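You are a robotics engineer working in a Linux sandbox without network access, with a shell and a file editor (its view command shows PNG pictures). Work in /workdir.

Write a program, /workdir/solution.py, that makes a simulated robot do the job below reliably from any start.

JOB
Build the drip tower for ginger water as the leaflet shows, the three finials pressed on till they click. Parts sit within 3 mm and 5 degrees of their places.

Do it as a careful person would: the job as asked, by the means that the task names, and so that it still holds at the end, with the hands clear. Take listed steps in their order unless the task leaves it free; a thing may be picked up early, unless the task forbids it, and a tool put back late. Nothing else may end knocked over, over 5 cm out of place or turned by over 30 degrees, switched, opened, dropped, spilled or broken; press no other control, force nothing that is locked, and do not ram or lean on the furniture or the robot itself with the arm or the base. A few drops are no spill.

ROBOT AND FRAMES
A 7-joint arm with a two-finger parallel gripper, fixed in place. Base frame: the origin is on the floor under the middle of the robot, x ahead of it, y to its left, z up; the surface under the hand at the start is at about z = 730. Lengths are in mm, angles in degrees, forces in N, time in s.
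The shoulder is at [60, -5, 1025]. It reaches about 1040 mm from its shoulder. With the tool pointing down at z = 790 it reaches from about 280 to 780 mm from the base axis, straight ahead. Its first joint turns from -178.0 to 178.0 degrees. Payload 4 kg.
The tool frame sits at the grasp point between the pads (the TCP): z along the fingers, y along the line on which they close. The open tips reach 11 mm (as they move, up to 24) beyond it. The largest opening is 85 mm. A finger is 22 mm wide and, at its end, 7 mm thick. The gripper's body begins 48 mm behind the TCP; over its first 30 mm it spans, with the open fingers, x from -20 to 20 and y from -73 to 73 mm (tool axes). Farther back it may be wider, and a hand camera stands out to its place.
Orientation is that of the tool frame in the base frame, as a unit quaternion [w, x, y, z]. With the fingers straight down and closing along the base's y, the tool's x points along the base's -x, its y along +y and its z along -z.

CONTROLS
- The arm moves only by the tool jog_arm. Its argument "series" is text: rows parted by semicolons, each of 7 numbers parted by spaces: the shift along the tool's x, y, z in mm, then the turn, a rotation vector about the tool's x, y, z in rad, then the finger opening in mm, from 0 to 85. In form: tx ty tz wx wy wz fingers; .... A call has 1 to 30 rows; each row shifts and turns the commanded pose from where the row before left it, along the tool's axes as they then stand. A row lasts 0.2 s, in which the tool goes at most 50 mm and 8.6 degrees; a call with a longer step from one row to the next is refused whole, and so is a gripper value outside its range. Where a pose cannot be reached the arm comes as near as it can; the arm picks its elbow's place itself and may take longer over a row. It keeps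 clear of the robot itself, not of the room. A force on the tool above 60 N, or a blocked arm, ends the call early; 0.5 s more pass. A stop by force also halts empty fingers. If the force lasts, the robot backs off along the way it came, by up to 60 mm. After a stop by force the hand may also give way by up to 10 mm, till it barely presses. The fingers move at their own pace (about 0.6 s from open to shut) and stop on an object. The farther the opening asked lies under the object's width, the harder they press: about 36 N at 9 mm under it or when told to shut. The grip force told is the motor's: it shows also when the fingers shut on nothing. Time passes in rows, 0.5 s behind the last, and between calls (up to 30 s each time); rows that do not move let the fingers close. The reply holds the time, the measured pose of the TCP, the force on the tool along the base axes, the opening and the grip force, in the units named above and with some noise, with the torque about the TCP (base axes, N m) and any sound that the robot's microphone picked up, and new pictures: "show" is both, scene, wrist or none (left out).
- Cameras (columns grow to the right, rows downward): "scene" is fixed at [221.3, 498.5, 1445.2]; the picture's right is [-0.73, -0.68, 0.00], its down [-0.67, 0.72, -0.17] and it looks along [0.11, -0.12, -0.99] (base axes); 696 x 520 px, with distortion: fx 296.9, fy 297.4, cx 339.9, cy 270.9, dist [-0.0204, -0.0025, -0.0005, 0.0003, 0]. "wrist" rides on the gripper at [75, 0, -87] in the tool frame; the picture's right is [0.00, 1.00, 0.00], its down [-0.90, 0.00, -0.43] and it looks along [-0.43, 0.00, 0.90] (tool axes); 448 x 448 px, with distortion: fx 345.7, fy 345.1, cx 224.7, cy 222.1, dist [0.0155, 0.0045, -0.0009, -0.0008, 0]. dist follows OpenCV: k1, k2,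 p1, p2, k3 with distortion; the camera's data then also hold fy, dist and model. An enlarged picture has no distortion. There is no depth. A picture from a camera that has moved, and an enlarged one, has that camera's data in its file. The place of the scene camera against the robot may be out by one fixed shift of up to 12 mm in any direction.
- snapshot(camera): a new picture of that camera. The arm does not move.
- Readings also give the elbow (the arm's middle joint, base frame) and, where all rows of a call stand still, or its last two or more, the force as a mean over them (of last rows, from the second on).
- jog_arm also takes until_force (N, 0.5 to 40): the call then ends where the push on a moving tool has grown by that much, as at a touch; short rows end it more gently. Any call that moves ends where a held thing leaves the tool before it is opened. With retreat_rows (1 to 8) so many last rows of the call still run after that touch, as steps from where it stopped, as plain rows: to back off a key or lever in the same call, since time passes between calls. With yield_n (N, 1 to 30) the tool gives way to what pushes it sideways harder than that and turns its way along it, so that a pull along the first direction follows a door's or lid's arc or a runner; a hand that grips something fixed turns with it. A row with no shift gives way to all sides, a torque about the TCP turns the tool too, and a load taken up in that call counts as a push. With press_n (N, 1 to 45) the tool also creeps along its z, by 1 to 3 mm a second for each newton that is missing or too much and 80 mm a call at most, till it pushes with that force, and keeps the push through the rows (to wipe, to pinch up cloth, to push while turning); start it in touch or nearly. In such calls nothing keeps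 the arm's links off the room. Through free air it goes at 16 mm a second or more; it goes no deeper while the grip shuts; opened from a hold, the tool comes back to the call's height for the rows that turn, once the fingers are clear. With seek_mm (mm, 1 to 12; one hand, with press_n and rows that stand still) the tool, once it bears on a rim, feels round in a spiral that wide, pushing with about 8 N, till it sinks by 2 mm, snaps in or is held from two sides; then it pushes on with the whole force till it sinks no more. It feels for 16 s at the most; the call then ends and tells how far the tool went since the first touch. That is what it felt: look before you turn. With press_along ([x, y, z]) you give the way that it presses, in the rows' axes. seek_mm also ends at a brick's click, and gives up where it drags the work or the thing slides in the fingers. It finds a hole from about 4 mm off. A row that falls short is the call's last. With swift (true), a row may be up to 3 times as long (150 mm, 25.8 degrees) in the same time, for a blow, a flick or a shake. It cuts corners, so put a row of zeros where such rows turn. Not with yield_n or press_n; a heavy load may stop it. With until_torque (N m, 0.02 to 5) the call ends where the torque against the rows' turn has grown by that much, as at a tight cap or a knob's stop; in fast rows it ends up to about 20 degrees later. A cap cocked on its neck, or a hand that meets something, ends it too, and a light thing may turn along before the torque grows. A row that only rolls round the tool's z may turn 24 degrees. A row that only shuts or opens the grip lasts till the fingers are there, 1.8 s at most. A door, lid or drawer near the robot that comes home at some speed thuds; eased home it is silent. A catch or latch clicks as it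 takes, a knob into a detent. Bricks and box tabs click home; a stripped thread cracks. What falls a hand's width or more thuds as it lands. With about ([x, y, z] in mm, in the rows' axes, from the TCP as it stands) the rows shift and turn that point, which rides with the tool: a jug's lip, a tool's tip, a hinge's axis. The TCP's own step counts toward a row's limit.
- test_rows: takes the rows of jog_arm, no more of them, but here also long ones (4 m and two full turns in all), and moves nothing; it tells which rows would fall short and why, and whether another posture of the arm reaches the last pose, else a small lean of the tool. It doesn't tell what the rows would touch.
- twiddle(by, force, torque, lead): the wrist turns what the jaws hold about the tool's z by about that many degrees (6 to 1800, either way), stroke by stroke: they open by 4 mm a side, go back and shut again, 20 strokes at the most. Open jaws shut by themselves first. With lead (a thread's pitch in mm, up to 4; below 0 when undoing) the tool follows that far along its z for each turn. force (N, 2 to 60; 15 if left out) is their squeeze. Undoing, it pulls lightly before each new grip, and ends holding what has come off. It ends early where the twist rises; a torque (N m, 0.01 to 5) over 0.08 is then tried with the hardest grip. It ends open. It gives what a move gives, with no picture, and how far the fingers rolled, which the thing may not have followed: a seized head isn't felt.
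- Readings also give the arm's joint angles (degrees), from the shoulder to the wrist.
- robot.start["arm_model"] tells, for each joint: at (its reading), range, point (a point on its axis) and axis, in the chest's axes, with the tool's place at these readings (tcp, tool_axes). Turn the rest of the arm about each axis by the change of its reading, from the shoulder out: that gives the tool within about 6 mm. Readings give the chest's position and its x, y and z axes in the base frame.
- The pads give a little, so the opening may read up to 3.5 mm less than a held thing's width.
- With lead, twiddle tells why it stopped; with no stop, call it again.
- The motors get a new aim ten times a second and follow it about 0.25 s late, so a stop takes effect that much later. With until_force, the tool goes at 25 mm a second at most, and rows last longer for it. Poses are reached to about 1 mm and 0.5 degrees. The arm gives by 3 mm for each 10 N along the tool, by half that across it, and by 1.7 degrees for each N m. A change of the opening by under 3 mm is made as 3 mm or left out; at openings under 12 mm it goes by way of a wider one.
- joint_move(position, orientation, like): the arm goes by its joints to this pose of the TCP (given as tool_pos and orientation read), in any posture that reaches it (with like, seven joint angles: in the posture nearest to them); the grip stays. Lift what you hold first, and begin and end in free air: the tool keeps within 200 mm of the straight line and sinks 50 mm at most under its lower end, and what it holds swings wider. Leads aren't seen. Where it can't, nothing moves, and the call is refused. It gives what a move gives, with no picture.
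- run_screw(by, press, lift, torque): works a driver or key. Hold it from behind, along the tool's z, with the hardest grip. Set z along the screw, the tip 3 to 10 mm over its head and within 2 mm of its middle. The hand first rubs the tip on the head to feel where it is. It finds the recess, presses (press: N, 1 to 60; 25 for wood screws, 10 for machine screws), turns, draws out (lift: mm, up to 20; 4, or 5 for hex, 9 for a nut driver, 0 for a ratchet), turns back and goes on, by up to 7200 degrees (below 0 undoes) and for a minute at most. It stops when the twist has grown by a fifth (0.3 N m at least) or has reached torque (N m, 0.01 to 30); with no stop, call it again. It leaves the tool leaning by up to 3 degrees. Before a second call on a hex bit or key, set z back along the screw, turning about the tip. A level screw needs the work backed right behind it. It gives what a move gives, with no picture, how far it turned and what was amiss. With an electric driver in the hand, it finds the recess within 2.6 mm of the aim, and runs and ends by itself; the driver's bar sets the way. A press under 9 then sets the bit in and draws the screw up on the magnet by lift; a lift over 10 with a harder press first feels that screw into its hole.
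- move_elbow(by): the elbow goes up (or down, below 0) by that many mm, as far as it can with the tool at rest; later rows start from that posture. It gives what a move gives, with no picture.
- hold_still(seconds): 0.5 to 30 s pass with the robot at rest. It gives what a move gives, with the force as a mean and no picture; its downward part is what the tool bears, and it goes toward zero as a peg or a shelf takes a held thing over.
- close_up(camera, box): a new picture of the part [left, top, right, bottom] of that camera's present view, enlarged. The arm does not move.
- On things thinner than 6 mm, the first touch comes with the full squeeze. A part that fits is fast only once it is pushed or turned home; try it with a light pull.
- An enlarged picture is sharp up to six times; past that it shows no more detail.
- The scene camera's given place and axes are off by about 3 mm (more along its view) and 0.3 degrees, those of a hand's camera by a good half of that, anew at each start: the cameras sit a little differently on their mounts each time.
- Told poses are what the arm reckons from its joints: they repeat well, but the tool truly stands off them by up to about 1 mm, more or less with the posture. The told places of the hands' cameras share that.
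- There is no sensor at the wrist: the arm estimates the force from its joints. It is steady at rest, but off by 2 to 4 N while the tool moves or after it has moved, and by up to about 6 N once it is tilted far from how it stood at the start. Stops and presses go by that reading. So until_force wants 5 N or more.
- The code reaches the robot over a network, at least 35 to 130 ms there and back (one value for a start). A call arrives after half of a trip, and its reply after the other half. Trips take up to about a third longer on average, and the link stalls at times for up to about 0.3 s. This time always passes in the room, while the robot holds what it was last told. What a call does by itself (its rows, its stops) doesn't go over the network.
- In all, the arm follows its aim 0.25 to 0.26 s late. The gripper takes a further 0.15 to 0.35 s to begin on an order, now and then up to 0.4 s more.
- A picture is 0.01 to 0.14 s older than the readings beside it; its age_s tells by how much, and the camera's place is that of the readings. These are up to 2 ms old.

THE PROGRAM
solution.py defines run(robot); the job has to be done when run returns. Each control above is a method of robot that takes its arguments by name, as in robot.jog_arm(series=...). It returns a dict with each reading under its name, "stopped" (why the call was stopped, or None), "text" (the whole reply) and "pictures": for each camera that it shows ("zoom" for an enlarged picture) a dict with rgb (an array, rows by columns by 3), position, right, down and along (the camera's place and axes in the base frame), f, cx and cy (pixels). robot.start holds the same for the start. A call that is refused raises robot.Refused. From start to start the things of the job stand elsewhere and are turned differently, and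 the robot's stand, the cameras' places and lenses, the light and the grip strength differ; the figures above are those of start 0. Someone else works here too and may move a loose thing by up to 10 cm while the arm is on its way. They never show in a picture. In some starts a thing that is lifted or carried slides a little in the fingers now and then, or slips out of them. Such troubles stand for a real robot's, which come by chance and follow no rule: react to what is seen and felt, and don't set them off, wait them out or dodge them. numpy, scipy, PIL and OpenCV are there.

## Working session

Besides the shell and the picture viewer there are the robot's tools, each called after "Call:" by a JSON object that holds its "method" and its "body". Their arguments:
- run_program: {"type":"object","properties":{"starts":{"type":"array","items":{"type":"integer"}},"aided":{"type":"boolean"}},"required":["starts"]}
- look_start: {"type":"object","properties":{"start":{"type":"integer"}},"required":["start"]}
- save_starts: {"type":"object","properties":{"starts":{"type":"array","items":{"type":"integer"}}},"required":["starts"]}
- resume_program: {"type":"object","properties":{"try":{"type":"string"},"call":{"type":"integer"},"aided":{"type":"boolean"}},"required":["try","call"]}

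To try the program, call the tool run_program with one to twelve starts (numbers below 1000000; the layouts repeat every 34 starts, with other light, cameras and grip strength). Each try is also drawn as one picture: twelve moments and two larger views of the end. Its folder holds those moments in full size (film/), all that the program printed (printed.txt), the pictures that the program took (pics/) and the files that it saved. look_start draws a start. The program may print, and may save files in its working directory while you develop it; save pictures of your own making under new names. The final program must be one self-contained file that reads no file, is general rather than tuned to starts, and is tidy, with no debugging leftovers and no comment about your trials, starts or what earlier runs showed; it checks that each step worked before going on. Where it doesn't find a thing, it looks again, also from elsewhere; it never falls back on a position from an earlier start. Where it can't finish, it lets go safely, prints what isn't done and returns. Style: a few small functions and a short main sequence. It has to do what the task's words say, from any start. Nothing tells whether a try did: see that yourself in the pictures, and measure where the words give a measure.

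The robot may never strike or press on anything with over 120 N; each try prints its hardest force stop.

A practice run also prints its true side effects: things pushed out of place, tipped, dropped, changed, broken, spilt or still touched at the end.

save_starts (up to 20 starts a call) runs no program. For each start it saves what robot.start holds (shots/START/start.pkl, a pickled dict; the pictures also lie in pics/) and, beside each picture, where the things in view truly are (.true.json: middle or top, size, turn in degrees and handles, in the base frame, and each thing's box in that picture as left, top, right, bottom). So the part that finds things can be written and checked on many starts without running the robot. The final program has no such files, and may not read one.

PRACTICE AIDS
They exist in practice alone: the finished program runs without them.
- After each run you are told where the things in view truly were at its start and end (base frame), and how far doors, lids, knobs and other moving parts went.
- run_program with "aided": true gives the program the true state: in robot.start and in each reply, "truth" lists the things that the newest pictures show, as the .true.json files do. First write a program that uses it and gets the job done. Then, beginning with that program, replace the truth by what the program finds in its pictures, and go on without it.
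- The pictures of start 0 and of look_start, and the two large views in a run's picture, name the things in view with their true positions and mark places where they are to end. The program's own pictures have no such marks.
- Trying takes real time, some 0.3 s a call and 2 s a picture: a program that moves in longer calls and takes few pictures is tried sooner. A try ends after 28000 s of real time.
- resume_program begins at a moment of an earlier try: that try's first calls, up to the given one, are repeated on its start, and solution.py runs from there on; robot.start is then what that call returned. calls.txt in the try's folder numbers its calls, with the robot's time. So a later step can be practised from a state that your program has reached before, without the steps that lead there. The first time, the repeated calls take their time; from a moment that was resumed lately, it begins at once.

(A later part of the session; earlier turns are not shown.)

```bash
cd /workdir; cat src/g_build.py src/h_dev.py; cat build.sh; cat dev/lg.sh dev/st.sh dev/crash.py dev/t11.py dev/ed.py
```

```text
# ---------------------------------------------------------------- picking up

PICK_RISE, PLACE_RISE, HOVER = 100, 70, 25


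def at_release(seat):
    return Thing(seat.shape, shifted(seat.pose, DROPS.get(seat.shape, 0) * UP))


def plan_transfer(parts, seat, things, limit=40, avoid=()):
    """The easiest way to bring one of the parts to the seat: its cost, and the part, hold and tool pose for picking it up."""
    best = limit, None
    for hold in holds_for(seat.shape):
        spent = hold.cost + best_tool(hold, at_release(seat), [thing for thing in things if thing not in parts], PLACE_RISE,
                                      best[0] - hold.cost)[0]
        for part in parts:
            cost, tool = best_tool(hold, part, [thing for thing in things if thing is not part], PICK_RISE, best[0] - spent, avoid)
            if tool is not None:
                best = spent + cost, (part, hold, tool)
    log("plan cost %.1f" % best[0]) if avoid != () else 0  # DEV
    return best


def resting_places(bench, part):
    """The part at the clear spots of the table, standing or lying as it does now."""
    lying = slant(part.pose) > 15
    rest = shifted(part.pose, -part.middle * [1, 1, 0]) if lying else pose(TABLE * UP)
    for spot, room in bench.spots:
        for turn in TURNS[::3] if lying or part.shape is DECK else TURNS[:1]:
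            stop = Thing(part.shape, pose(spot) @ turn @ rest)
            clear = gap(carry(stop.pose, stop.shape.hull()) + 10 * UP, bench.others(part)) > 11
            if clear and room > part.shape.reach + 5 and (lying or part.shape not in POSTS):
                yield stop


def plan_detour(bench, parts, seat):
    """The easiest way to lay aside a part that cannot reach the seat in one go, or one that hems it in: the stop and the grip."""
    best = 60, None
    for part in bench.loose:
        if part in parts or (part.shape in PARTS and min(np.linalg.norm(part.middle - other.middle) for other in parts) < 200
                             and plan_transfer(parts, seat, bench.others(part))[1]):
            for stop in resting_places(bench, part):
                later = plan_transfer([stop] if part in parts else parts, seat, bench.others(part) + [stop], best[0])[0]
                cost, grip = plan_transfer([part], stop, bench.things, best[0] - later)
                best = (later + cost, (stop, grip)) if grip else best
    log("detour cost %.1f" % best[0], best[1] and (best[1][0].shape.name, best[1][0].middle))  # DEV
    return best[1]


def sight(bench, part):
    """Looks at a part at rest and corrects its pose; returns the move that this took."""
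    views, others = [bench.look(part.middle, part.shape.reach + 15)], bench.others(part)
    shift = slide(views, [part], 8, others)[0]
    move, support = refine(views, [part.moved(shift)], freedom_of(part), others)
    log("  sight %.2f" % support, carry(move @ shift, part.middle) - part.middle, "t%.1f" % slant(move @ part.pose)); dev_look(bench, views[0], "sight", part.moved(move @ shift))  # DEV
    if support < LIKELY:
        bench.loose.remove(part)
        raise Trouble(f"the {part.shape.name} is not where it was")
    part.pose = move @ shift @ part.pose
    return move @ shift


def guesses_in_hand(view, tool, part):
    """Where a held part may have gone to, each with its freedom along the tool's axes, a reach for its edges and a bonus.

    A slim or clear part hardly shows its distance from the camera, so that it is rather taken to have stayed or slid straight down.
    """
    pitch = 0 if part.shape is FINIAL else 4
    freedom = [3, 3, 3, 3, 4, 4] if part.shape is DECK else [3, 0.3, 3, 0.3, pitch + 0.1, 0.3]
    turned = [part.moved(tool @ spin("y", angle) @ inverse(tool)) for angle in range(-10 * pitch, 10 * pitch + 1, 5)]
    shift, _, slid = max(((*slide([view], [guess], 25, axes=tool[:3, [0, 2]].T), guess) for guess in turned), key=lambda entry: entry[1])
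    guesses = [(part, freedom, 2, 0.05), (slid.moved(shift), freedom, 2, 0)]
    if part.shape is DECK:
        guesses += [(part.moved(tool @ spin("z", yaw) @ inverse(tool)), freedom, 6, 0) for yaw in (-9, 0, 9)]
    if part.shape.radius < 20 or part.shape.colour == "glass":
        sunk = part.moved(slide([view], [part], 25, axes=UP[None])[0])
        guesses += [(part, [0.3] * 3 + [0.1] * 3, 2, 0.2), (sunk, [0.3] * 3 + [0.1] * 3, 2, 0.15)]
    return guesses


def check_hold(bench):
    """Measures how the part sits between the pads."""
    held, tool, fits = bench.held, bench.arm.at, []
    view = bench.look(carry(tool, held.middle), held.shape.reach + 15)
    for part, freedom, reach, bonus in guesses_in_hand(view, tool, held.moved(tool)):
        for reach in (reach, 2):
            move, support = refine([view], [part], freedom, axes=tool[:3, :3], reach=reach)
            part = part.moved(move)
        fits.append((support + bonus, support, inverse(tool) @ part.pose))
    _, support, seen = max(fits, key=lambda fit: fit[0])
    change = seen @ inverse(held.pose); log("  hold", "#%d" % np.argmax([f[0] for f in fits]), *("%.2f" % f[1] for f in fits), carry(change, held.middle) - held.middle, np.degrees(Rotation.from_matrix(change[:3, :3]).as_rotvec()), "foot", seen[:3, 3] - held.pose[:3, 3], "w", bench.arm.reply["width"]); dev_look(bench, view, "hold", Thing(held.shape, seen))  # DEV
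    if support < POSSIBLE:
        raise Trouble(f"the {held.shape.name} cannot be made out between the fingers")
    held.pose = seen


def pick_up(bench, part, hold, tool):
    log("pick", part.shape.name, part.middle, "tilt %.0f lean %.0f" % (180 - slant(tool), 180 - slant(hold.tool)), hold.tool[:3, 3])  # DEV
    arm, part.pose = bench.arm, tool @ inverse(hold.tool)
    arm.fingers(hold.opening)
    bench.travel(shifted(tool, PICK_RISE * UP))
    above = carry(part.pose, part.shape.hull())[:, 2].max() + 10 - carry(tool, hand_points(hold.opening))[:, 2].min()
    for rise in (above, 0):
        tool = sight(bench, part) @ tool
        if not bench.move([shifted(tool, (arm.aim[2, 3] - tool[2, 3]) * UP), shifted(tool, rise * UP)], step=5, until_force=9):
            raise Trouble(f"the fingers met something by the {part.shape.name}")
    if np.linalg.norm(carry(sight(bench, part), tool[:3, 3]) - tool[:3, 3]) > 4:
        raise Trouble(f"the {part.shape.name} shifted between the fingers")
    width = arm.fingers(0)
    log("  width", width, hold.width, arm.at[:3, 3] - tool[:3, 3])  # DEV
    if abs(width - hold.width) > 4:
        arm.fingers(hold.opening)
        raise Trouble(f"the fingers did not close on the {part.shape.name}")
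    bench.loose.remove(part)
    bench.held = Held(part, arm.at, hold, width)
    bench.move([shifted(arm.aim, 20 * UP)], step=7)
    bench.move([shifted(tool, PICK_RISE * UP)], step=20)
    check_hold(bench)


# ---------------------------------------------------------------- setting down

PROBES = [(0, 0, 0)] + [carry(spin("z", angle + side), [radius, 0, 0])
                        for radius, angles in ((1.8, (0, 60, 120)), (3.6, (0, 30, 150, 60, 120, 90)))
                        for angle in angles for side in (0, 180)]


def bring_over(bench, seat, depth):
    """Carries the held part to just over its seat, turned as suits the hand."""
    held = bench.held
    tool = best_tool(held.as_held(), at_release(seat), bench.things, PLACE_RISE, spare=0.5)[1]
    if tool is None:
        raise Trouble(f"the {seat.shape.name} cannot be set down as it is held")
    seat.pose = shifted(tool @ held.pose, -DROPS.get(seat.shape, 0) * UP)
    bench.travel(shifted(tool, PLACE_RISE * UP))
    check_hold(bench)
    bench.move([shifted(seat.pose @ inverse(held.pose), (depth + HOVER) * UP)], step=10)


def check_seat(bench, seat, depth):
    """Measures where the seat is by the parts that make it up, or by the whole tower if they are hidden, and moves both to match."""
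    near = [thing for thing in bench.tower if thing.distance(carry(seat.pose, seat.shape.hull())).min() < 25]
    for mates, span in ((near, 55), (bench.tower, 120)):
        view, others = bench.look(seat.pose[:3, 3] + depth * UP, span), bench.things + [bench.held.moved(bench.arm.at)]
        move, support = refine([view], mates, [1.5, 1.5, 0.01, 0.01, 0.01, 0.01], others)
        log("  seat %.2f" % support, move[:3, 3], "drift", bench.drift + move[:3, 3]); dev_look(bench, view, "seat", [t.moved(move) for t in mates])  # DEV
        if support > POSSIBLE:
            bench.drift = (bench.drift + carry(move, seat.middle) - seat.middle) * (bench.tower[0] not in near)
            for thing in bench.tower + [seat]:
                thing.pose = move @ thing.pose
            return
    raise Trouble("the tower is not where it was")


def centred(bench, seat):
    """The seat, moved within its play towards where the base puts it, so that the stack does not creep sideways."""
    play = 0 if seat.shape in (*POSTS, DECK, FINIAL) else 0.9
    return Thing(seat.shape, shifted(seat.pose, -unit(bench.drift) * min(np.linalg.norm(bench.drift), play)))


def lower(bench, goal, depth, drop=0):
    """Lowers the tool gently till it bears on something, or down to the drop; returns how far short of the goal it is held."""
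    arm, foot = bench.arm, np.zeros(3) if bench.held is None else bench.held.pose[:3, 3]
    for height, step in ((depth + 4, 5), (depth - 5, 1), (3, 2.5), (-20, 1)):
        height, start = max(height, drop or height), arm.aim[2, 3] - goal[2, 3]
        if start > height + 0.1 and not bench.move([shifted(goal, height * UP)], step=step, until_force=8):
            log("  in", arm.at[:3, 3] - goal[:3, 3], arm.reply["contact_force"], "" if arm.reply["stopped"] else "SHORT")  # DEV
            if np.linalg.norm((arm.at - goal)[:2, 3]) > 7:
                raise Trouble("the hand does not get over the seat")
            return arm.at[2, 3] - goal[2, 3]
        if height > depth:
            log("  lag", carry(arm.at, foot) - carry(arm.aim, foot))  # DEV
            goal = shifted(goal, (carry(arm.aim, foot) - carry(arm.at, foot)) * [1, 1, 0])
            bench.move([shifted(goal, (height - 1) * UP)], until_force=8)
    if not drop:
        raise Trouble("nothing was felt where the seat should be")
    return 0


def set_down(bench, seat, depth, drop=0):
    """Brings the held part into its seat, trying again round about where it comes to rest on the rim, and lets go."""
    for probe in PROBES:
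        goal = seat.pose @ inverse(bench.held.pose)
        goal = shifted(goal, carry(spin("z", bearing(goal[:, 0])), probe))
        bench.move([shifted(goal, (depth + HOVER) * UP)], step=10)
        if lower(bench, goal, depth, drop) < min(0.6 * depth, 7):
            opening, bench.held = bench.held.hold.opening, None
            bench.arm.fingers(opening)
            bench.move([shifted(bench.arm.aim, PLACE_RISE * UP)], step=10)
            return
        bench.move([shifted(bench.arm.aim, HOVER * UP)], step=10)
        check_hold(bench)
    raise Trouble(f"the {seat.shape.name} does not go into its seat")


def lay_aside(bench, stop, depth):
    bring_over(bench, stop, depth)
    set_down(bench, stop, depth)
    bench.loose.append(stop)


def put_back(bench):
    """Returns the held part to where it was taken from."""
    origin = bench.held.origin
    bench.travel(shifted(origin.pose @ inverse(bench.held.pose), PLACE_RISE * UP))
    set_down(bench, origin, 30)
    bench.loose.append(origin)


def press_home(bench, finial):
    """Presses a finial down with the lowest edge of the shut finger tips, harder and harder till it snaps on."""
    arm, snaps, top = bench.arm, bench.arm.snaps, finial.pose[:3, 3] + FINIAL.height * UP
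    goals = (facing(top, lean, 0, tip_reach(0)) @ pose([min(lean, 11), 0, 0]) for lean in range(0, 64, 4))
    goal = next((goal for goal in goals if joints_for(shifted(goal, 2 * HOVER * UP), 4) is not None), None)
    if goal is None:
        raise Trouble("the finial is out of reach")
    arm.fingers(0)
    bench.travel(shifted(goal, 2 * HOVER * UP))
    lower(bench, goal, 3)
    start = arm.aim
    for push in range(3, 61, 3):
        if arm.snaps > snaps or arm.reply["contact_force"][2] > 50 or np.linalg.norm(arm.at[:3, 3] - start[:3, 3]) > 6:
            break
        arm.send([np.r_[-1.5 * start[2, :3], 0, 0, 0]] * 2)
        arm.aim = shifted(start, -push * UP)
    log("  pressed %.0f" % (180 - slant(goal)), arm.at[:3, 3] - goal[:3, 3], "%.1f" % (arm.at[2, 3] - arm.aim[2, 3]), arm.reply["contact_force"], arm.snaps > snaps)  # DEV
    bench.move([start, shifted(start, 2 * HOVER * UP)], step=10)
    arm.fingers(40)


def shows_seated(bench, view, part):
    move = refine([view], [part], [1.5, 1.5, 1.5, 1.5, 1.5, 1], bench.things)[0]
    score = likeness([view], part.moved(move), bench.things)
    log("  placed %.2f" % score, carry(move, part.middle) - part.middle, "t%.1f" % slant(move), "c%.2f" % colour_share([view], part.moved(move), bench.things)); dev_look(bench, view, "placed", part.moved(move))  # DEV
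    return score > LIKELY


def top_shows(bench):
    """Whether a picture shows the tower's last part in its seat, from where the hand is or else from the sides."""
    part = bench.tower[-1]
    span = part.shape.reach + 25
    if np.linalg.norm(bench.arm.at[:3, 3] - part.middle) < 200 and shows_seated(bench, bench.look(part.middle, span), part):
        return True
    return sum(shows_seated(bench, view, part) for view in bench.inspect(part.middle, span, SIDE_VIEWS)) > 1


# ---------------------------------------------------------------- the job

ATTEMPTS = 8


def seat_for(bench, number):
    shape, place, _ = STEPS[number]
    return Thing(shape, bench.tower[0].pose @ pose(place))


def fetch(bench, seat, tried):
    """Picks up a part for the seat with a grip unlike those tried before, by way of a clear spot if need be."""
    for limit in (14, 25, 40, 40):
        parts = [thing for thing in bench.loose if thing.shape is seat.shape]
        if not parts:
            raise Trouble(f"no {seat.shape.name} is to be seen")
        grip = plan_transfer(parts, seat, bench.things, limit + 4 * len(tried), tried)[1]
        if grip:
            tried.append(grip[2])
            return pick_up(bench, *grip)
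        detour = plan_detour(bench, parts, seat)
        if detour:
            pick_up(bench, *detour[1])
            lay_aside(bench, detour[0], 10)
    raise Trouble(f"no grip on the {seat.shape.name} leaves the hand room")


def install(bench, seat, depth, tried):
    fetch(bench, seat, tried)
    bring_over(bench, seat, depth)
    if seat.shape is not DECK:
        check_seat(bench, seat, depth)
    set_down(bench, centred(bench, seat), depth, DROPS.get(seat.shape, 0))
    bench.tower.append(seat)


def take_stock(bench, number, attempt):
    """Frees the hand and looks over the table. A part let go at its seat counts as set if it shows there and nowhere else."""
    at_seat = len(bench.tower) > number + 1
    if bench.held is not None:
        put_back(bench)
    elif bench.tower and not at_seat:
        at_seat = np.linalg.norm((bench.arm.at[:3, 3] - seat_for(bench, number).middle)[:2]) < 50
    if at_seat:
        seat = seat_for(bench, number)
        bench.tower[number + 1:] = [Thing(copy(seat.shape), seat.pose)]  # in the hand's way, yet still searched for
    bench.survey(offset=(0, 5, -5, 10)[attempt % 4])
    if at_seat:
        absent, bench.tower[-1].shape = missing(seat.shape, bench.things), seat.shape
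        if not (absent and top_shows(bench)):
            bench.tower.pop()


def back_off(bench):
    bench.arm.jog(raised(bench.arm.aim, bench.arm.aim[2, 3] + PLACE_RISE)[1:], step=10)


def carry_out(bench, number):
    """Does one of the leaflet's steps, afresh after each trouble; returns whether the part is in its seat."""
    shape, _, depth = STEPS[number]
    tried, snaps = [], bench.arm.snaps
    for attempt in range(ATTEMPTS):
        try:
            if attempt or not number:
                take_stock(bench, number, attempt)
            if len(bench.tower) == number + 1:
                install(bench, seat_for(bench, number), depth, tried)
            for _ in range(3):
                if shape is FINIAL and bench.arm.snaps == snaps:
                    press_home(bench, bench.tower[-1])
            if not top_shows(bench):
                raise Trouble(f"the {shape.name} does not show in its seat")
            return True
        except (Trouble, bench.robot.Refused) as trouble:
            print(f"Trouble: {trouble}.")
            log("TROUBLE", trouble, bench.arm.reply["time"], bench.arm.at[:3, 3]); dev_dump()  # DEV
            back_off(bench)
    return False


def empty_hand(bench):
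    """Puts a held part back or, failing that, lowers it onto whatever is under it."""
    try:
        put_back(bench)
    except (Trouble, bench.robot.Refused):
        bench.arm.jog([shifted(bench.arm.aim, (TABLE - bench.arm.aim[2, 3]) * UP)], step=5, until_force=8)
        bench.arm.fingers(min(85, bench.arm.reply["width"] + 12))


def run(robot):
    bench, undone = Bench(robot), []
    bench.arm.jog(raised(bench.arm.aim, 1060))
    for number, (shape, _, _) in enumerate(STEPS):
        log("==", shape.name, bench.arm.reply["time"])  # DEV
        if not carry_out(bench, number):
            undone.append(f"the {shape.name} and the {len(STEPS) - number - 1} parts after it are not in place")
            break
    if bench.arm.snaps < STOCK[FINIAL]:
        undone.append(f"only {bench.arm.snaps} of the finials clicked")
    if bench.held is not None:
        empty_hand(bench)
    back_off(bench)
    print("Not done: " + "; ".join(undone) + "." if undone else "The drip tower is built.")
import pickle, sys  # DEV
run0, LOOKS, DUMPS = run, [], []  # DEV
def dev_dump():  # DEV
    tb, out = sys.exc_info()[2], []  # DEV
    while tb:  # DEV
        out.append((tb.tb_frame.f_code.co_name, {k: flat(v) for k, v in tb.tb_frame.f_locals.items() if flat(v) is not None})); tb = tb.tb_next  # DEV
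    pickle.dump(out, open("crash%d.pkl" % len(DUMPS), "wb")); DUMPS.append(1)  # DEV
def run(robot):  # DEV
    try: run0(robot)  # DEV
    except Exception: dev_dump(); raise  # DEV
    finally: pickle.dump(LOOKS, open("looks.pkl", "wb"))  # DEV
def flat(v):  # DEV
    if isinstance(v, Thing): return ("T", v.shape.name, v.pose.copy())  # DEV
    if isinstance(v, Bench): return dict(tower=flat(v.tower), loose=flat(v.loose), aim=v.arm.aim, spots=v.spots, held=flat(v.held))  # DEV
    if isinstance(v, (list, tuple)): return [flat(x) for x in v]  # DEV
    return v if isinstance(v, (np.ndarray, int, float, str)) else None  # DEV
def dev_look(bench, view, tag, extra=None):  # DEV
    LOOKS.append(dict(tag=tag, lens=view.lens, told=view.told, correction=bench.correction, offset=np.median(bench.offsets, axis=0), at=bench.arm.at, width=bench.arm.reply["width"], tint=bench.tint, extra=flat(extra), time=bench.arm.reply["time"], **flat(bench)))  # DEV
#!/bin/bash
# ./build.sh -> dev build with logging; ./build.sh final -> clean build
cd /workdir
if [ "$1" = final ]; then cat src/*.py | grep -v '# DEV$' > solution.py; else cat src/*.py > solution.py; fi
python3 -c "import ast;ast.parse(open('/workdir/solution.py').read())" && wc -l solution.py
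#!/bin/bash
# lg.sh START [from] [to] : compact log
d=$(ls -d /workdir/runs/*_start$1 | tail -1)
sed -n "/${2:-.}/,/${3:-NEVER}/p" $d/log.txt | grep -v '^found$' | sed 's/np.float64//g; s/array//g; s/  */ /g; s/-0\. /0 /g' | cut -c1-${W:-170}
#!/bin/bash
# one line per step: base, seat, drift, lag, in, placed
d=$(ls -d /workdir/runs/*_start$1 | tail -1)
grep calibrate $d/log.txt | head -1
python3 - $d/log.txt "${2:-.}" <<'P'
import re,sys
for blk in open(sys.argv[1]).read().split('== ')[1:]:
    name=blk.split('\n')[0]
    if not re.search(sys.argv[2],name): continue
    def last(p):
        m=re.findall(p,blk); return ' '.join('%.1f'%float(x) for x in m[-1].split()) if m else '-'
    print('%-7s'%name[:7],'sl',last(r"slant (\d+)"),'| base',last(r' base \S+ \[(.*?)\]'),'| drift',last(r'drift \[(.*?)\]')[:-4],'| lag',last(r'lag \[(.*?)\]'),'| in',last(r' in \[(.*?)\]'),'| pl',last(r'placed \S+ \[(.*?)\]'),'SLID'*blk.count('SLID'))
P
from data import *
np.set_printoptions(precision=1,suppress=True,linewidth=170)
SH={s.name:s for s in [*STOCK,LEAFLET]}
def un(v):
    if isinstance(v,tuple) and v and isinstance(v[0],str) and v[0]=='T': return Thing(SH[v[1]],v[2])
    if isinstance(v,list): return [un(x) for x in v]
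    if isinstance(v,dict): return {k:un(x) for k,x in v.items()}
    return v
def crash(d,k=0): return {n:un(l) for n,l in pickle.load(open(d+f'/crash{k}.pkl','rb'))}

from util import load
import json
def rundir(s,k=-1): return sorted(glob.glob(f'/workdir/runs/*_start{s}'))[k]
def looks(d):
    L=un(pickle.load(open(d+'/looks.pkl','rb')))
    J=[(f,json.load(open(f))) for f in sorted(glob.glob(d+'/pics/*.json')) if 'true' not in f and 'scene' not in f]
    k=0
    for l in L:
        p=l['told'][:3,3]+l['offset']
        e=[np.linalg.norm(np.array(j['position'])-p)+abs(j['cx']-l['lens'][0,2])+abs(j['cy']-l['lens'][1,2])+abs(j['f']-l['lens'][0,0])+1e-4*i+(i<k)*0.3 for i,(f,j) in enumerate(J)]
        k=int(np.argmin(e)); l['file']=J[k][0]; k+=1
    return L
def view_of(l,corr=None): return View(load(l['file']),l['at'],l['width'],l['tint'],l['offset'],l['correction'] if corr is None else corr)
def surveys(d):
    """groups of wrist views of a run"""
    try: l=un(pickle.load(open(d+'/looks.pkl','rb')))[-1]
    except Exception: l=None
    fs=sorted(glob.glob(d+'/pics/*_wrist.png'),key=lambda f:int(f.split('/')[-1].split('_')[0]))[1:]
    ns=[int(f.split('/')[-1].split('_')[0]) for f in fs]
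    groups=[[]]
    for i,f in enumerate(fs):
        if i and ns[i]-ns[i-1]>7: groups.append([])
        groups[-1].append(f)
    if l: mount=inverse(l['at'])@l['told']; off,corr=l['offset'],l['correction']
    else: mount=pose(CAMERA,np.c_[[0,1,0],[-.9,0,-.43],[-.43,0,.9]]); off,corr=np.zeros(3),None
    def mk(g):
        P=[load(f) for f in g]; tint=table_tint(P); V=[]
        for p in P:
            told=pose(p['position']-off,Rotation.from_matrix(np.c_[p['right'],p['down'],p['along']]).as_matrix())
            V.append(View(p,told@np.linalg.inv(mount),85,tint,off,corr))
        return V
    return [lambda g=g:mk(g) for g in groups]
from crash import *
# t11.py START tag name [t0 t1]: overlays
L=looks(rundir(sys.argv[1])); t0,t1=float(sys.argv[2]),float(sys.argv[3]); ims=[]
from PIL import ImageDraw
S=int(sys.argv[4]) if len(sys.argv)>4 else 400
for l in L:
    if t0<=l['time']<=t1:
        v=view_of(l); v.rgb=255*(v.rgb/255)**0.7; v.free0=v.free
        ex=l['extra'] if isinstance(l['extra'],list) else [l['extra']]
        if l['tag'] in('base','hold'): ex=[e.moved(l['at']) for e in ex]
        im=Image.fromarray(v.rgb.clip(0,255).astype('u1')).resize((S,S),Image.LANCZOS); D=ImageDraw.Draw(im); k=S/v.rgb.shape[1]
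        for x,y in (v.project(outline(v,ex)[0])+.5)*k-.5: D.rectangle([x,y,x+1,y+1],fill=(0,255,0))
        D.text((3,3),'%s %.0f'%(l['tag'],l['time']),fill='red'); ims.append(im)
hcat(ims,'../v/a.png',1640)
def sub(f,a,b):
    f='/workdir/src/'+f; s=open(f).read(); assert a in s,(f,a); open(f,'w').write(s.replace(a,b,1))
def between(f,a,b,new):
    f='/workdir/src/'+f; s=open(f).read(); i=s.index(a); j=s.index(b,i) if b else len(s); open(f,'w').write(s[:i]+new+s[j:])
```

```bash
cd /workdir/dev; W=220 ./lg.sh 4 "== finial" | head -150; ls ../runs/028_start4 | head -40
```

```text
== finial 672.5
plan cost 0.4
pick finial [676.5 201.2 741. ] tilt 0 lean 0 [0 0. 30.8]
 sight 0.73 [-1.1 -1.1 0. ] t0.0
 sight 0.67 [-0.5 -0.1 0. ] t0.0
 sight 0.69 [-0.1 -0.2 0. ] t0.0
 width 20.9 22 [-0.2 0.2 1.1]
 hold #2 0.92 0.92 0.87 0.87 [ 0.1 0.3 0 ] [0 0. -0.] foot [ 0.1 0.3 0 ] w 20.9
 hold #2 0.84 0.85 0.76 0.76 [ 0.1 0 0 ] [0 0. 0.] foot [ 0.1 0 0 ] w 20.9
 seat 0.50 [-0.6 -0.2 0 ] drift [-0.2 -0.1 0 ]
 lag [ 0.6 -0.5 -0.2]
 in [0.9 0.4 1.5] [-0.8, -1.7, 3.1] 
 lag [0 0 -0.5]
 in [0.5 0.2 1.5] [-1.0, -0.8, 1.0] 
 HEARD snap 722.6
 pressed 0 [ 2.1 0.8 -0.1] 13.4 [-1.8, -2.2, 23.9] True
 placed 0.67 [0.3 0.1 0.4] t0.6 c0.99
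== finial 725.8
plan cost 0.4
pick finial [706.1 -53.1 741. ] tilt 0 lean 0 [0 0. 30.8]
 sight 0.74 [-1.8 -0.6 0. ] t0.0
 sight 0.69 [-0.1 -0.3 0. ] t0.0
 sight 0.65 [-0.2 -0.1 0. ] t0.0
 width 20.9 22 [-0.4 -0.1 0.8]
 move False [704.3 -54.2 838. ] stopped in row 4: the held thing left the tool; the commanded pose is now the measured one [-0.3, -0.3, 0.2] 0.0 742.0
TROUBLE the finial slipped out of the fingers 742.0 [704.3 -54.2 838. ]
 identify finial [ 720.3 -104.7 741. ] finial 0.45 [ 722. -107. 741.] t0| tank 0.18 [ 720. -108. 767.] t0| finial 0.37 [ 718. -107. 741.] t90| tank 0.16 [730. -99. 764.] t44|
 identify tank [731.8 19.2 767. ] tank 0.16 [738. 10. 767.] t0| tank 0.52 [733. 14. 758.] t90|
plan cost 0.6
pick finial [ 721.7 -106.8 741. ] tilt 0 lean 0 [0 0. 30.8]
 sight 0.75 [-4. 2. 0.] t0.0
 sight 0.66 [-0.7 1.4 0. ] t0.0
 sight 0.64 [-0.5 0.7 0. ] t0.0
 width 20.9 22 [-0.4 0.1 0.6]
 hold #2 0.88 0.90 0.81 0.81 [0.1 0.1 0.1] [0 0 -0.] foot [0.1 0.1 0.1] w 20.9
 hold #0 0.91 0.84 0.71 0.63 [ 5.5 0. -7.2] [0. 0. 0.] foot [ 5.5 0. -7.2] w 20.9
 seat 0.54 [ 1. -0.2 0 ] drift [ 0.8 -0.4 0 ]
 in [ 0.8 0.1 17.4] [-1.1, -1.1, 2.2] 
 hold #2 0.85 0.85 0.84 0.81 [0.3 0.1 0.2] [0. 0. 0.] foot [0.4 0.1 0.2] w 20.9
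 lag [-0.1 0.2 3.2]
 in [ 0.1 0.1 17.1] [-0.7, -0.7, 0.9] 
 hold #2 0.85 0.85 0.88 0.80 [-0.3 0.1 -0.2] [0 0 -0.] foot [-0.3 0.1 -0.2] w 20.9
 in [-0.5 -0.2 17.2] [-0.9, -0.6, 2.5] 
 hold #2 0.84 0.84 0.83 0.83 [0 -0.1 -0.1] [0. 0. 0.] foot [ 0. -0.1 -0.1] w 20.9
 in [-0.1 -0.2 17.6] [-0.7, -3.4, 2.3] 
 hold #2 0.83 0.83 0.83 0.83 [ 0.1 -0.1 0.1] [ 0. 0 -0.] foot [ 0.1 -0.1 0.1] w 20.9
 in [ 0.1 0.2 17.5] [0.0, -1.1, 2.3] 
 hold #2 0.79 0.79 0.79 0.79 [0.1 0.1 0.1] [0 0 -0.] foot [0.1 0.1 0.1] w 20.9
 lag [ 0.2 -0.2 3.4]
 in [-0.1 -0.1 17.2] [1.1, 2.1, 1.2] 
 hold #2 0.80 0.80 0.79 0.79 [-0.1 -0.1 -0.1] [0. 0. 0.] foot [-0.1 -0.1 -0.1] w 20.9
 in [-0.1 0.1 17.3] [-0.9, -0.5, 1.7] 
 hold #2 0.79 0.79 0.79 0.79 [ 0. -0.1 0. ] [ 0. 0 -0.] foot [ 0. -0.1 0. ] w 20.9
 in [-0.3 -0.1 17.5] [-0.9, -1.9, 2.3] 
 hold #2 0.80 0.80 0.80 0.80 [ 0. 0.1 0 ] [ 0. 0 -0.] foot [ 0. 0.1 0 ] w 20.9
 in [ 0.5 -0.3 17.5] [-1.8, -0.3, 2.1] 
 hold #2 0.86 0.86 0.85 0.85 [0.1 0. 0. ] [ 0. 0. -0.] foot [0.1 0. 0. ] w 20.9
 in [-0.2 0.2 17.2] [-0.2, -0.4, 0.8] 
 hold #2 0.82 0.82 0.82 0.82 [ 0.1 -0.1 0. ] [ 0. 0 -0.] foot [ 0.1 -0.1 0. ] w 20.9
 in [-0.1 0.3 17.4] [-0.8, -0.8, 3.1] 
 hold #2 0.86 0.86 0.86 0.85 [-0.4 0. -0.3] [ 0. 0 -0.] foot [-0.4 0. -0.3] w 20.9
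 lag [0.1 0.3 3.7]
 in [ 0. 0.2 17.6] [-0.2, -1.3, 1.1] 
 hold #2 0.83 0.83 0.82 0.82 [0.2 0.2 0.1] [0 0. 0.] foot [0.2 0.2 0.1] w 20.9
 in [ 0.7 -0.4 17.6] [-0.4, -0.7, 2.5] 
 hold #2 0.82 0.82 0.82 0.82 [ 0.1 -0.2 0.1] [ 0. 0 -0.] foot [ 0.1 -0.2 0.1] w 20.9
 in [-0.6 0.3 17.6] [-0.8, -1.6, 1.7] 
 hold #2 0.82 0.82 0.83 0.83 [0 -0.1 0. ] [ 0. 0 -0.] foot [0 -0.1 0. ] w 20.9
 in [0 0.2 17.4] [0.1, -1.4, 2.0] 
 hold #2 0.84 0.84 0.87 0.87 [0.1 0.2 0. ] [0 0. -0.] foot [0.1 0.2 0. ] w 20.9
 lag [-0.6 -0.3 3.4]
 in [-0.5 0. 17.7] [-0.4, 0.2, 0.9] 
 hold #2 0.85 0.85 0.84 0.84 [ 0.1 -0.2 0. ] [ 0. 0. -0.] foot [ 0.1 -0.2 0. ] w 20.9
 in [ 0.2 -0.1 17.6] [-0.2, -0.2, 4.6] 
 hold #2 0.85 0.82 0.81 0.78 [-0.3 0.2 -0.2] [0 0 -0.] foot [-0.3 0.2 -0.2] w 20.9
 lag [-0.1 -0.6 3.5]
 in [ 0. -0.4 17.5] [-0.3, -0.7, 1.8] 
 hold #2 0.86 0.86 0.86 0.86 [ 0. -0.1 0 ] [ 0. 0 -0.] foot [ 0. -0.1 0 ] w 20.9
 in [-0.2 0.2 17.6] [0.3, -0.8, 2.5] 
 hold #2 0.82 0.82 0.82 0.82 [0.1 0.2 0. ] [0 0 -0.] foot [0.1 0.2 0. ] w 20.9
TROUBLE the finial does not go into its seat 973.7 [ 386.3 103.2 1049.3]
 lag [0 0.3 -0.7]
 in [0.4 0. 7.3] [-0.6, 0.7, 1.9] 
 hold #2 0.91 0.91 0.80 0.80 [0. 0.1 0.2] [0 0 -0.] foot [0. 0.1 0.2] w 20.9
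 lag [-1.1 0.6 -0.8]
 in [-0.2 0.1 7.4] [0.0, -0.2, 1.6] 
 hold #2 0.91 0.91 0.82 0.82 [0. 0.1 0.2] [0 0 -0.] foot [0. 0.1 0.2] w 20.9
 lag [-0.2 0. -0.8]
 in [-0.1 0.1 7.2] [-2.2, -0.1, 1.8] 
 hold #2 0.92 0.92 0.83 0.83 [0 0.1 0.1] [0 0 -0.] foot [0 0.1 0.1] w 20.9
 lag [-1. -0.2 -0.9]
 in [-0.2 -0.4 7.1] [0.0, -1.6, 0.1] 
 hold #2 0.84 0.83 0.83 0.83 [ 0. -0.6 0.1] [ 0. 0 -0.] foot [ 0. -0.6 0.1] w 20.9
 lag [-0.9 0.7 -0.5]
 in [0.3 0.5 6.9] [-0.8, 0.5, 2.6] 
found finial 0.50 [ 817. -161. 730.]|
 identify finial [ 710.1 -102.7 741. ] finial 0.42 [ 711. -106. 741.] t0| finial 0.42 [ 708. -107. 740.] t91|
 identify finial [ 710. -106. 740.9] finial 0.43 [ 711. -106. 741.] t0| finial 0.39 [ 708. -107. 741.] t90|
plan cost 1.0
pick finial [ 710.8 -106.2 741. ] tilt 0 lean 0 [0 0. 30.8]
 sight 0.72 [-1.7 -3.8 0. ] t0.0
 sight 0.67 [ 0.1 -2.2 0. ] t0.0
 sight 0.61 [ 0.2 -1.2 0. ] t0.0
 width 20.9 22 [0.2 0.4 1.2]
 hold #2 0.90 0.73 0.82 0.65 [0.5 0.1 0.3] [0 0 0.] foot [0.5 0.1 0.3] w 20.9
 hold #0 0.91 0.85 0.65 0.61 [ 5.5 0.1 -7.5] [0 0. -0.] foot [ 5.5 0.1 -7.5] w 20.9
 seat 0.54 [ 1.1 0.1 0 ] drift [ 1.9 -0.3 0 ]
 in [ 0.5 0.2 17.2] [-0.2, -0.9, 0.7] 
 hold #2 0.82 0.82 0.84 0.84 [0 0 -0.1] [ 0. 0 0.] foot [0 0 -0.1] w 20.9
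 in [0 0 17.6] [-1.5, -0.5, 3.0] 
 hold #2 0.86 0.89 0.87 0.80 [ 0.3 0 0.1] [ 0. 0. -0.] foot [ 0.3 0 0.1] w 20.9
 in [-0.2 -0.3 17.3] [-0.6, -1.6, 3.3] 
 hold #2 0.89 0.89 0.89 0.89 [-0.2 0.1 -0.1] [0 0 0.] foot [-0.2 0.1 -0.1] w 20.9
 lag [-0.1 -0.2 3.3]
 in [ 0.1 0.6 17.5] [0.2, -1.4, 1.5] 
 hold #2 0.80 0.80 0.80 0.80 [-0.1 0 -0.1] [ 0. 0 0.] foot [-0.1 0 -0.1] w 20.9
 in [-0.1 -0.3 17.5] [-0.8, 0.1, 3.5] 
 hold #2 0.85 0.85 0.85 0.85 [0.2 0. 0.1] [ 0. 0. -0.] foot [0.2 0. 0.1] w 20.9
 lag [-0.7 0.3 3.6]
 in [-0.6 -0.1 17.1] [0.4, 0.0, 1.2] 
 hold #2 0.80 0.80 0.80 0.80 [-0.1 0 -0.1] [ 0. 0 0.] foot [-0.1 0 -0.1] w 20.9
 in [ 1. 0.2 17.5] [0.8, -0.6, 2.5] 
 hold #2 0.85 0.85 0.86 0.86 [ 0.1 -0.1 0.1] [ 0. 0 -0.] foot [ 0.1 -0.1 0.1] w 20.9
 lag [0 -0.1 3.6]
 in [0 0.1 17.6] [0.0, -0.5, 1.8] 
 hold #2 0.79 0.79 0.84 0.84 [-0.1 0 -0.1] [ 0. 0 -0.] foot [-0.1 0 -0.1] w 20.9
 in [-0.9 0. 17.6] [-0.6, -0.9, 2.8] 
 hold #2 0.87 0.87 0.86 0.86 [ 0.1 0.1 0 ] [ 0. 0. -0.] foot [ 0.1 0.1 0 ] w 20.9
 in [ 0.3 -0.2 17.5] [0.3, -0.7, 2.0] 
 hold #2 0.80 0.80 0.80 0.80 [0 0. -0.] [ 0. 0 0.] foot [0 0. -0.] w 20.9
 in [-0.2 0 17.8] [-1.3, -1.4, 2.0] 
 hold #2 0.87 0.87 0.90 0.90 [-0.1 0.1 -0.1] [0 0 -0.] foot [-0.1 0.1 -0.1] w 20.9
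 in [ 0.1 0.7 17.8] [0.4, -1.3, 1.3] 
 hold #2 0.81 0.81 0.84 0.80 [-0.2 -0.2 -0.2] [ 0. 0 0.] foot [-0.2 -0.2 -0.2] w 20.9
 in [-0.1 -0.3 17.7] [-1.4, 0.6, 1.7] 
 hold #2 0.87 0.87 0.87 0.88 [0.4 0.2 0.3] [0 0. 0.] foot [0.4 0.2 0.3] w 20.9
 in [-0.3 0.4 17.5] [0.4, -0.4, 2.9] 
 hold #2 0.86 0.86 0.86 0.86 [ 0.1 -0.1 0.1] [ 0. 0 0.] foot [ 0.1 -0.1 0.1] w 20.9
 in [ 0. -0.2 17.5] [-0.4, -1.7, 2.0] 
 hold #2 0.85 0.85 0.85 0.85 [-0.2 -0.1 -0.2] [ 0. 0 0.] foot [-0.2 -0.1 -0.2] w 20.9
 in [ 0.2 0.3 17.7] [-0.6, 1.3, 2.8] 
 hold #2 0.85 0.85 0.85 0.85 [0.2 0.1 0.1] [0 0. -0.] foot [0.2 0.1 0.1] w 20.9
 in [-0.1 0. 17.3] [-2.6, -0.7, 2.5] 
 hold #2 0.89 0.89 0.85 0.85 [0.1 0.2 0.1] [0 0 0.] foot [0.1 0.2 0.1] w 20.9
 lag [-0.3 0. 3.2]
 in [ 0. 0.2 17.3] [0.8, -0.4, 0.8] 
 hold #2 0.86 0.83 0.86 0.81 [-0.2 -0.2 -0.2] [ 0. 0 0.] foot [-0.2 -0.2 -0.2] w 20.9
 lag [-0.7 -1.1 3.4]
 in [-0.4 -0.2 17.5] [0.2, -1.0, 0.7] 
 hold #2 0.83 0.83 0.82 0.82 [-0.1 -0.1 -0.1] [ 0. 0 0.] foot [-0.1 -0.1 -0.1] w 20.9
calls.txt
crash0.pkl
crash1.pkl
crash10.pkl
crash11.pkl
crash12.pkl
crash13.pkl
crash2.pkl
crash3.pkl
crash4.pkl
crash5.pkl
crash6.pkl
crash7.pkl
crash8.pkl
crash9.pkl
film
film.png
log.txt
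looks.pkl
pics
printed.txt
solution.py
```

```bash
cd /workdir/dev; python3 t11.py 4 725 905 400; cat ../runs/028_start4/printed.txt; W=200 ./lg.sh 4 "== finial" | grep -n "TROUBLE\|identify\|found\|base\|move\|HEARD\|pick"
```

```text
Trouble: the finial slipped out of the fingers.
Trouble: the finial does not go into its seat.
Trouble: the finial does not go into its seat.
Trouble: the finial does not go into its seat.
Trouble: the finial does not go into its seat.
Trouble: the finial does not go into its seat.
Trouble: the finial does not go into its seat.
Trouble: no finial is to be seen.
Trouble: no finial is to be seen.
Trouble: no finial is to be seen.
Trouble: no finial is to be seen.
Trouble: no finial is to be seen.
Trouble: no finial is to be seen.
Trouble: the base is not to be seen.
Not done: the finial and the 3 parts after it are not in place; only 2 of the finials clicked.
3:pick finial [676.5 201.2 741. ] tilt 0 lean 0 [0 0. 30.8]
15: HEARD snap 722.6
20:pick finial [706.1 -53.1 741. ] tilt 0 lean 0 [0 0. 30.8]
25: move False [704.3 -54.2 838. ] stopped in row 4: the held thing left the tool; the commanded pose is now the measured one [-0.3, -0.3, 0.2] 0.0 742.0
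26:TROUBLE the finial slipped out of the fingers 742.0 [704.3 -54.2 838. ]
27: identify finial [ 720.3 -104.7 741. ] finial 0.45 [ 722. -107. 741.] t0| tank 0.18 [ 720. -108. 767.] t0| finial 0.37 [ 718. -107. 741.] t90| tank 0.16 [730. -99. 764.] t44|
28: identify tank [731.8 19.2 767. ] tank 0.16 [738. 10. 767.] t0| tank 0.52 [733. 14. 758.] t90|
30:pick finial [ 721.7 -106.8 741. ] tilt 0 lean 0 [0 0. 30.8]
81:TROUBLE the finial does not go into its seat 973.7 [ 386.3 103.2 1049.3]
96:found finial 0.50 [ 817. -161. 730.]|
97: identify finial [ 710.1 -102.7 741. ] finial 0.42 [ 711. -106. 741.] t0| finial 0.42 [ 708. -107. 740.] t91|
98: identify finial [ 710. -106. 740.9] finial 0.43 [ 711. -106. 741.] t0| finial 0.39 [ 708. -107. 741.] t90|
100:pick finial [ 710.8 -106.2 741. ] tilt 0 lean 0 [0 0. 30.8]
151:TROUBLE the finial does not go into its seat 1267.0 [ 388.7 103.8 1050.3]
166: identify lid [744.8 163.6 744. ] finial 0.21 [748. 165. 741.] t0| tank 0.20 [736. 167. 767.] t0| lid 0.58 [744. 163. 744.] t0|
167: identify finial [ 712.1 -110.7 741. ] finial 0.44 [ 712. -112. 741.] t0| tank 0.18 [ 710. -113. 767.] t0| finial 0.40 [ 709. -113. 741.] t91| tank 0.17 [ 721. -104. 764.] t43|
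168: identify tank [674.5 103.8 768. ] tank 0.24 [671. 109. 768.] t0| tank 0.31 [668. 105. 764.] t42|
169: identify tank [736. 10. 758.9] tank 0.17 [738. 10. 767.] t0| tank 0.49 [733. 14. 757.] t91|
171:pick finial [ 712. -112.4 741. ] tilt 0 lean 0 [0 0. 30.8]
221:TROUBLE the finial does not go into its seat 1613.5 [ 387.3 103. 1051.1]
239:found finial 0.51 [ 818. -161. 730.]|
240: identify finial [ 717.3 -105.8 741. ] finial 0.41 [ 718. -109. 741.] t0| finial 0.41 [ 715. -109. 741.] t91|
241: identify finial [ 716. -108. 740.9] finial 0.42 [ 718. -109. 741.] t0| finial 0.41 [ 715. -109. 741.] t90|
243:pick finial [ 718. -108.8 741. ] tilt 0 lean 0 [0 0. 30.8]
293:TROUBLE the finial does not go into its seat 1926.9 [ 388.9 104. 1049.9]
299:found lid 0.51 [745. 163. 730.]|
300: identify finial [ 720.4 -108.5 741. ] finial 0.42 [ 721. -111. 741.] t0| tank 0.18 [ 719. -111. 767.] t0| finial 0.40 [ 718. -111. 740.] t91| tank 0.16 [727. -95. 763.] t44|
301: identify tank [731.8 19.9 767. ] tank 0.16 [734. 12. 767.] t0| tank 0.49 [733. 14. 758.] t90|
303:pick finial [ 720.5 -110.6 741. ] tilt 0 lean 0 [0 0. 30.8]
313: move False [ 392.7 108. 1042.3] None [0.3, -0.8, -1.2] 20.9 2115.1
357:TROUBLE the finial does not go into its seat 2203.4 [ 386.8 103. 1049.4]
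375: identify finial [ 712.1 -112.5 741. ] finial 0.41 [ 713. -117. 741.] t0| finial 0.44 [ 710. -117. 740.] t92|
377:pick finial [ 818. -161.2 741. ] tilt 16 lean 16 [-1.3 0. 31.2]
389: HEARD snap 2428.5
395:pick finial [ 710.3 -117.3 740.4] tilt 4 lean 88 [-18.6 0. 15.7]
405:pick finial [604. -42. 740.4] tilt 12 lean 80 [-17.5 0. 21.2]
470:TROUBLE the finial does not go into its seat 2644.0 [ 437.6 12.3 1041.7]
473: identify lid [744.7 163.5 744. ] finial 0.25 [748. 167. 741.] t0| tank 0.23 [735. 168. 767.] t0| lid 0.59 [744. 163. 744.] t0|
474: identify tank [731.9 19.5 767. ] finial 0.01 [739. 14. 741.] t0| tank 0.16 [735. 10. 767.] t0| finial 0.01 [749. 22. 740.] t90| tank 0.52 [733. 14. 759.] t90|
475: identify finial [936.1 259.4 741. ] finial 0.01 [937. 274. 741.] t0| finial 0.00 [934. 271. 741.] t90|
476: identify finial [328. 540. 740.9] finial 0.11 [329. 549. 741.] t0| finial 0.19 [335. 539. 740.] t91|
477:TROUBLE no finial is to be seen 2827.8 [ 243.9 370.5 1011.5]
478: identify finial [390. 372. 740.9] finial 0.15 [383. 372. 741.] t0| finial 0.11 [382. 371. 741.] t83|
479: identify finial [438. 328. 740.9] finial 0.14 [438. 327. 741.] t0| finial 0.11 [442. 323. 741.] t89|
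480: identify finial [330. 542. 740.9] finial 0.11 [329. 550. 741.] t0| finial 0.18 [335. 539. 741.] t90|
481:TROUBLE no finial is to be seen 2940.0 [ 246. 372.7 1011.5]
482: identify tank [675.1 103.1 768. ] finial 0.06 [672. 108. 741.] t0| tank 0.30 [666. 114. 768.] t0| finial 0.04 [661. 123. 740.] t91| tank 0.31 [668. 105. 763.] t42|
483: identify tank [752.5 524.4 767. ] finial 0.01 [760. 532. 741.] t0| tank 0.16 [755. 526. 767.] t0| finial 0.03 [731. 541. 741.] t91| tank 0.16 [747. 536. 759.] t93|
484: identify finial [330. 542. 740.9] finial 0.12 [329. 551. 741.] t0| tank 0.13 [339. 537. 767.] t0| finial 0.18 [335. 540. 741.] t89| tank 0.28 [325. 519. 761.] t92|
485: identify finial [438. 328. 740.9] finial 0.12 [435. 330. 741.] t0| tank 0.19 [428. 342. 767.] t0| finial 0.15 [435. 331. 741.] t87| tank 0.22 [435. 344. 760.] t91|
486: identify finial [392. 372. 740.9] finial 0.17 [392. 374. 741.] t0| tank 0.19 [391. 370. 767.] t0| finial 0.15 [389. 377. 740.] t88| tank 0.24 [407. 368. 759.] t92|
487: identify tank [738. 8. 758.9] finial 0.01 [751. -3. 741.] t0| tank 0.17 [738. 9. 767.] t0| finial 0.02 [751. -3. 741.] t89| tank 0.49 [733. 14. 758.] t91|
488:TROUBLE no finial is to be seen 3135.7 [ 548.9 5.7 1029.4]
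489: identify finial [486. -60. 740.9] finial 0.13 [472. -56. 741.] t0| finial 0.18 [472. -56. 741.] t90|
490:TROUBLE no finial is to be seen 3230.0 [419.6 -50.7 991.9]
491: identify finial [894.3 361.2 741. ] finial 0.02 [885. 375. 741.] t0| tank 0.21 [891. 370. 767.] t0| finial 0.02 [878. 371. 741.] t89| tank 0.27 [888. 353. 759.] t90|
492: identify finial [936.4 259.3 741. ] finial 0.01 [931. 270. 741.] t0| tank 0.11 [932. 255. 767.] t0| finial 0.01 [926. 267. 741.] t90| tank 0.08 [939. 274. 759.] t90|
493: identify tank [759.1 517.7 767. ] finial 0.01 [752. 507. 741.] t0| tank 0.16 [760. 517. 767.] t0| finial 0.02 [742. 502. 741.] t90| tank 0.13 [750. 531. 759.] t87|
494: identify finial [472. -48. 740.9] finial 0.01 [460. -48. 741.] t0| tank 0.14 [483. -43. 767.] t0| finial 0.13 [453. -26. 741.] t90| tank 0.21 [494. -41. 758.] t85|
495: identify tank [736. 8. 758.9] finial 0.01 [751. -3. 741.] t0| tank 0.16 [734. 7. 767.] t0| finial 0.01 [751. -3. 741.] t90| tank 0.49 [733. 14. 759.] t91|
496:TROUBLE no finial is to be seen 3423.2 [ 546.6 5.9 1029. ]
497: identify tank [ 97.5 291.5 767. ] finial 0.01 [ 90. 289. 741.] t0| tank 0.12 [ 77. 277. 767.] t0| finial 0.01 [101. 308. 741.] t87| tank 0.21 [ 82. 284. 759.] t92|
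498: identify finial [444. -20. 740.9] finial 0.23 [435. -6. 741.] t0| tank 0.13 [459. -19. 767.] t0| finial 0.13 [437. -8. 741.] t90| tank 0.29 [457. -5. 758.] t86|
499: identify finial [390. 372. 740.9] finial 0.15 [383. 372. 741.] t0| tank 0.17 [390. 370. 767.] t0| finial 0.11 [395. 368. 741.] t89| tank 0.25 [407. 368. 760.] t92|
500: identify finial [328. 542. 740.9] finial 0.10 [329. 551. 741.] t0| tank 0.12 [313. 552. 767.] t0| finial 0.16 [335. 540. 741.] t89| tank 0.29 [326. 518. 759.] t97|
501: identify tank [736. 8. 758.9] finial 0.01 [751. -3. 741.] t0| tank 0.16 [736. 8. 767.] t0| finial 0.02 [751. -3. 741.] t90| tank 0.48 [733. 14. 758.] t91|
502:TROUBLE no finial is to be seen 3608.9 [ 546.5 5.8 1029.4]
503:base 0.13
504:TROUBLE the base is not to be seen 3681.0 [ 82.7 659.3 1069.7]
```

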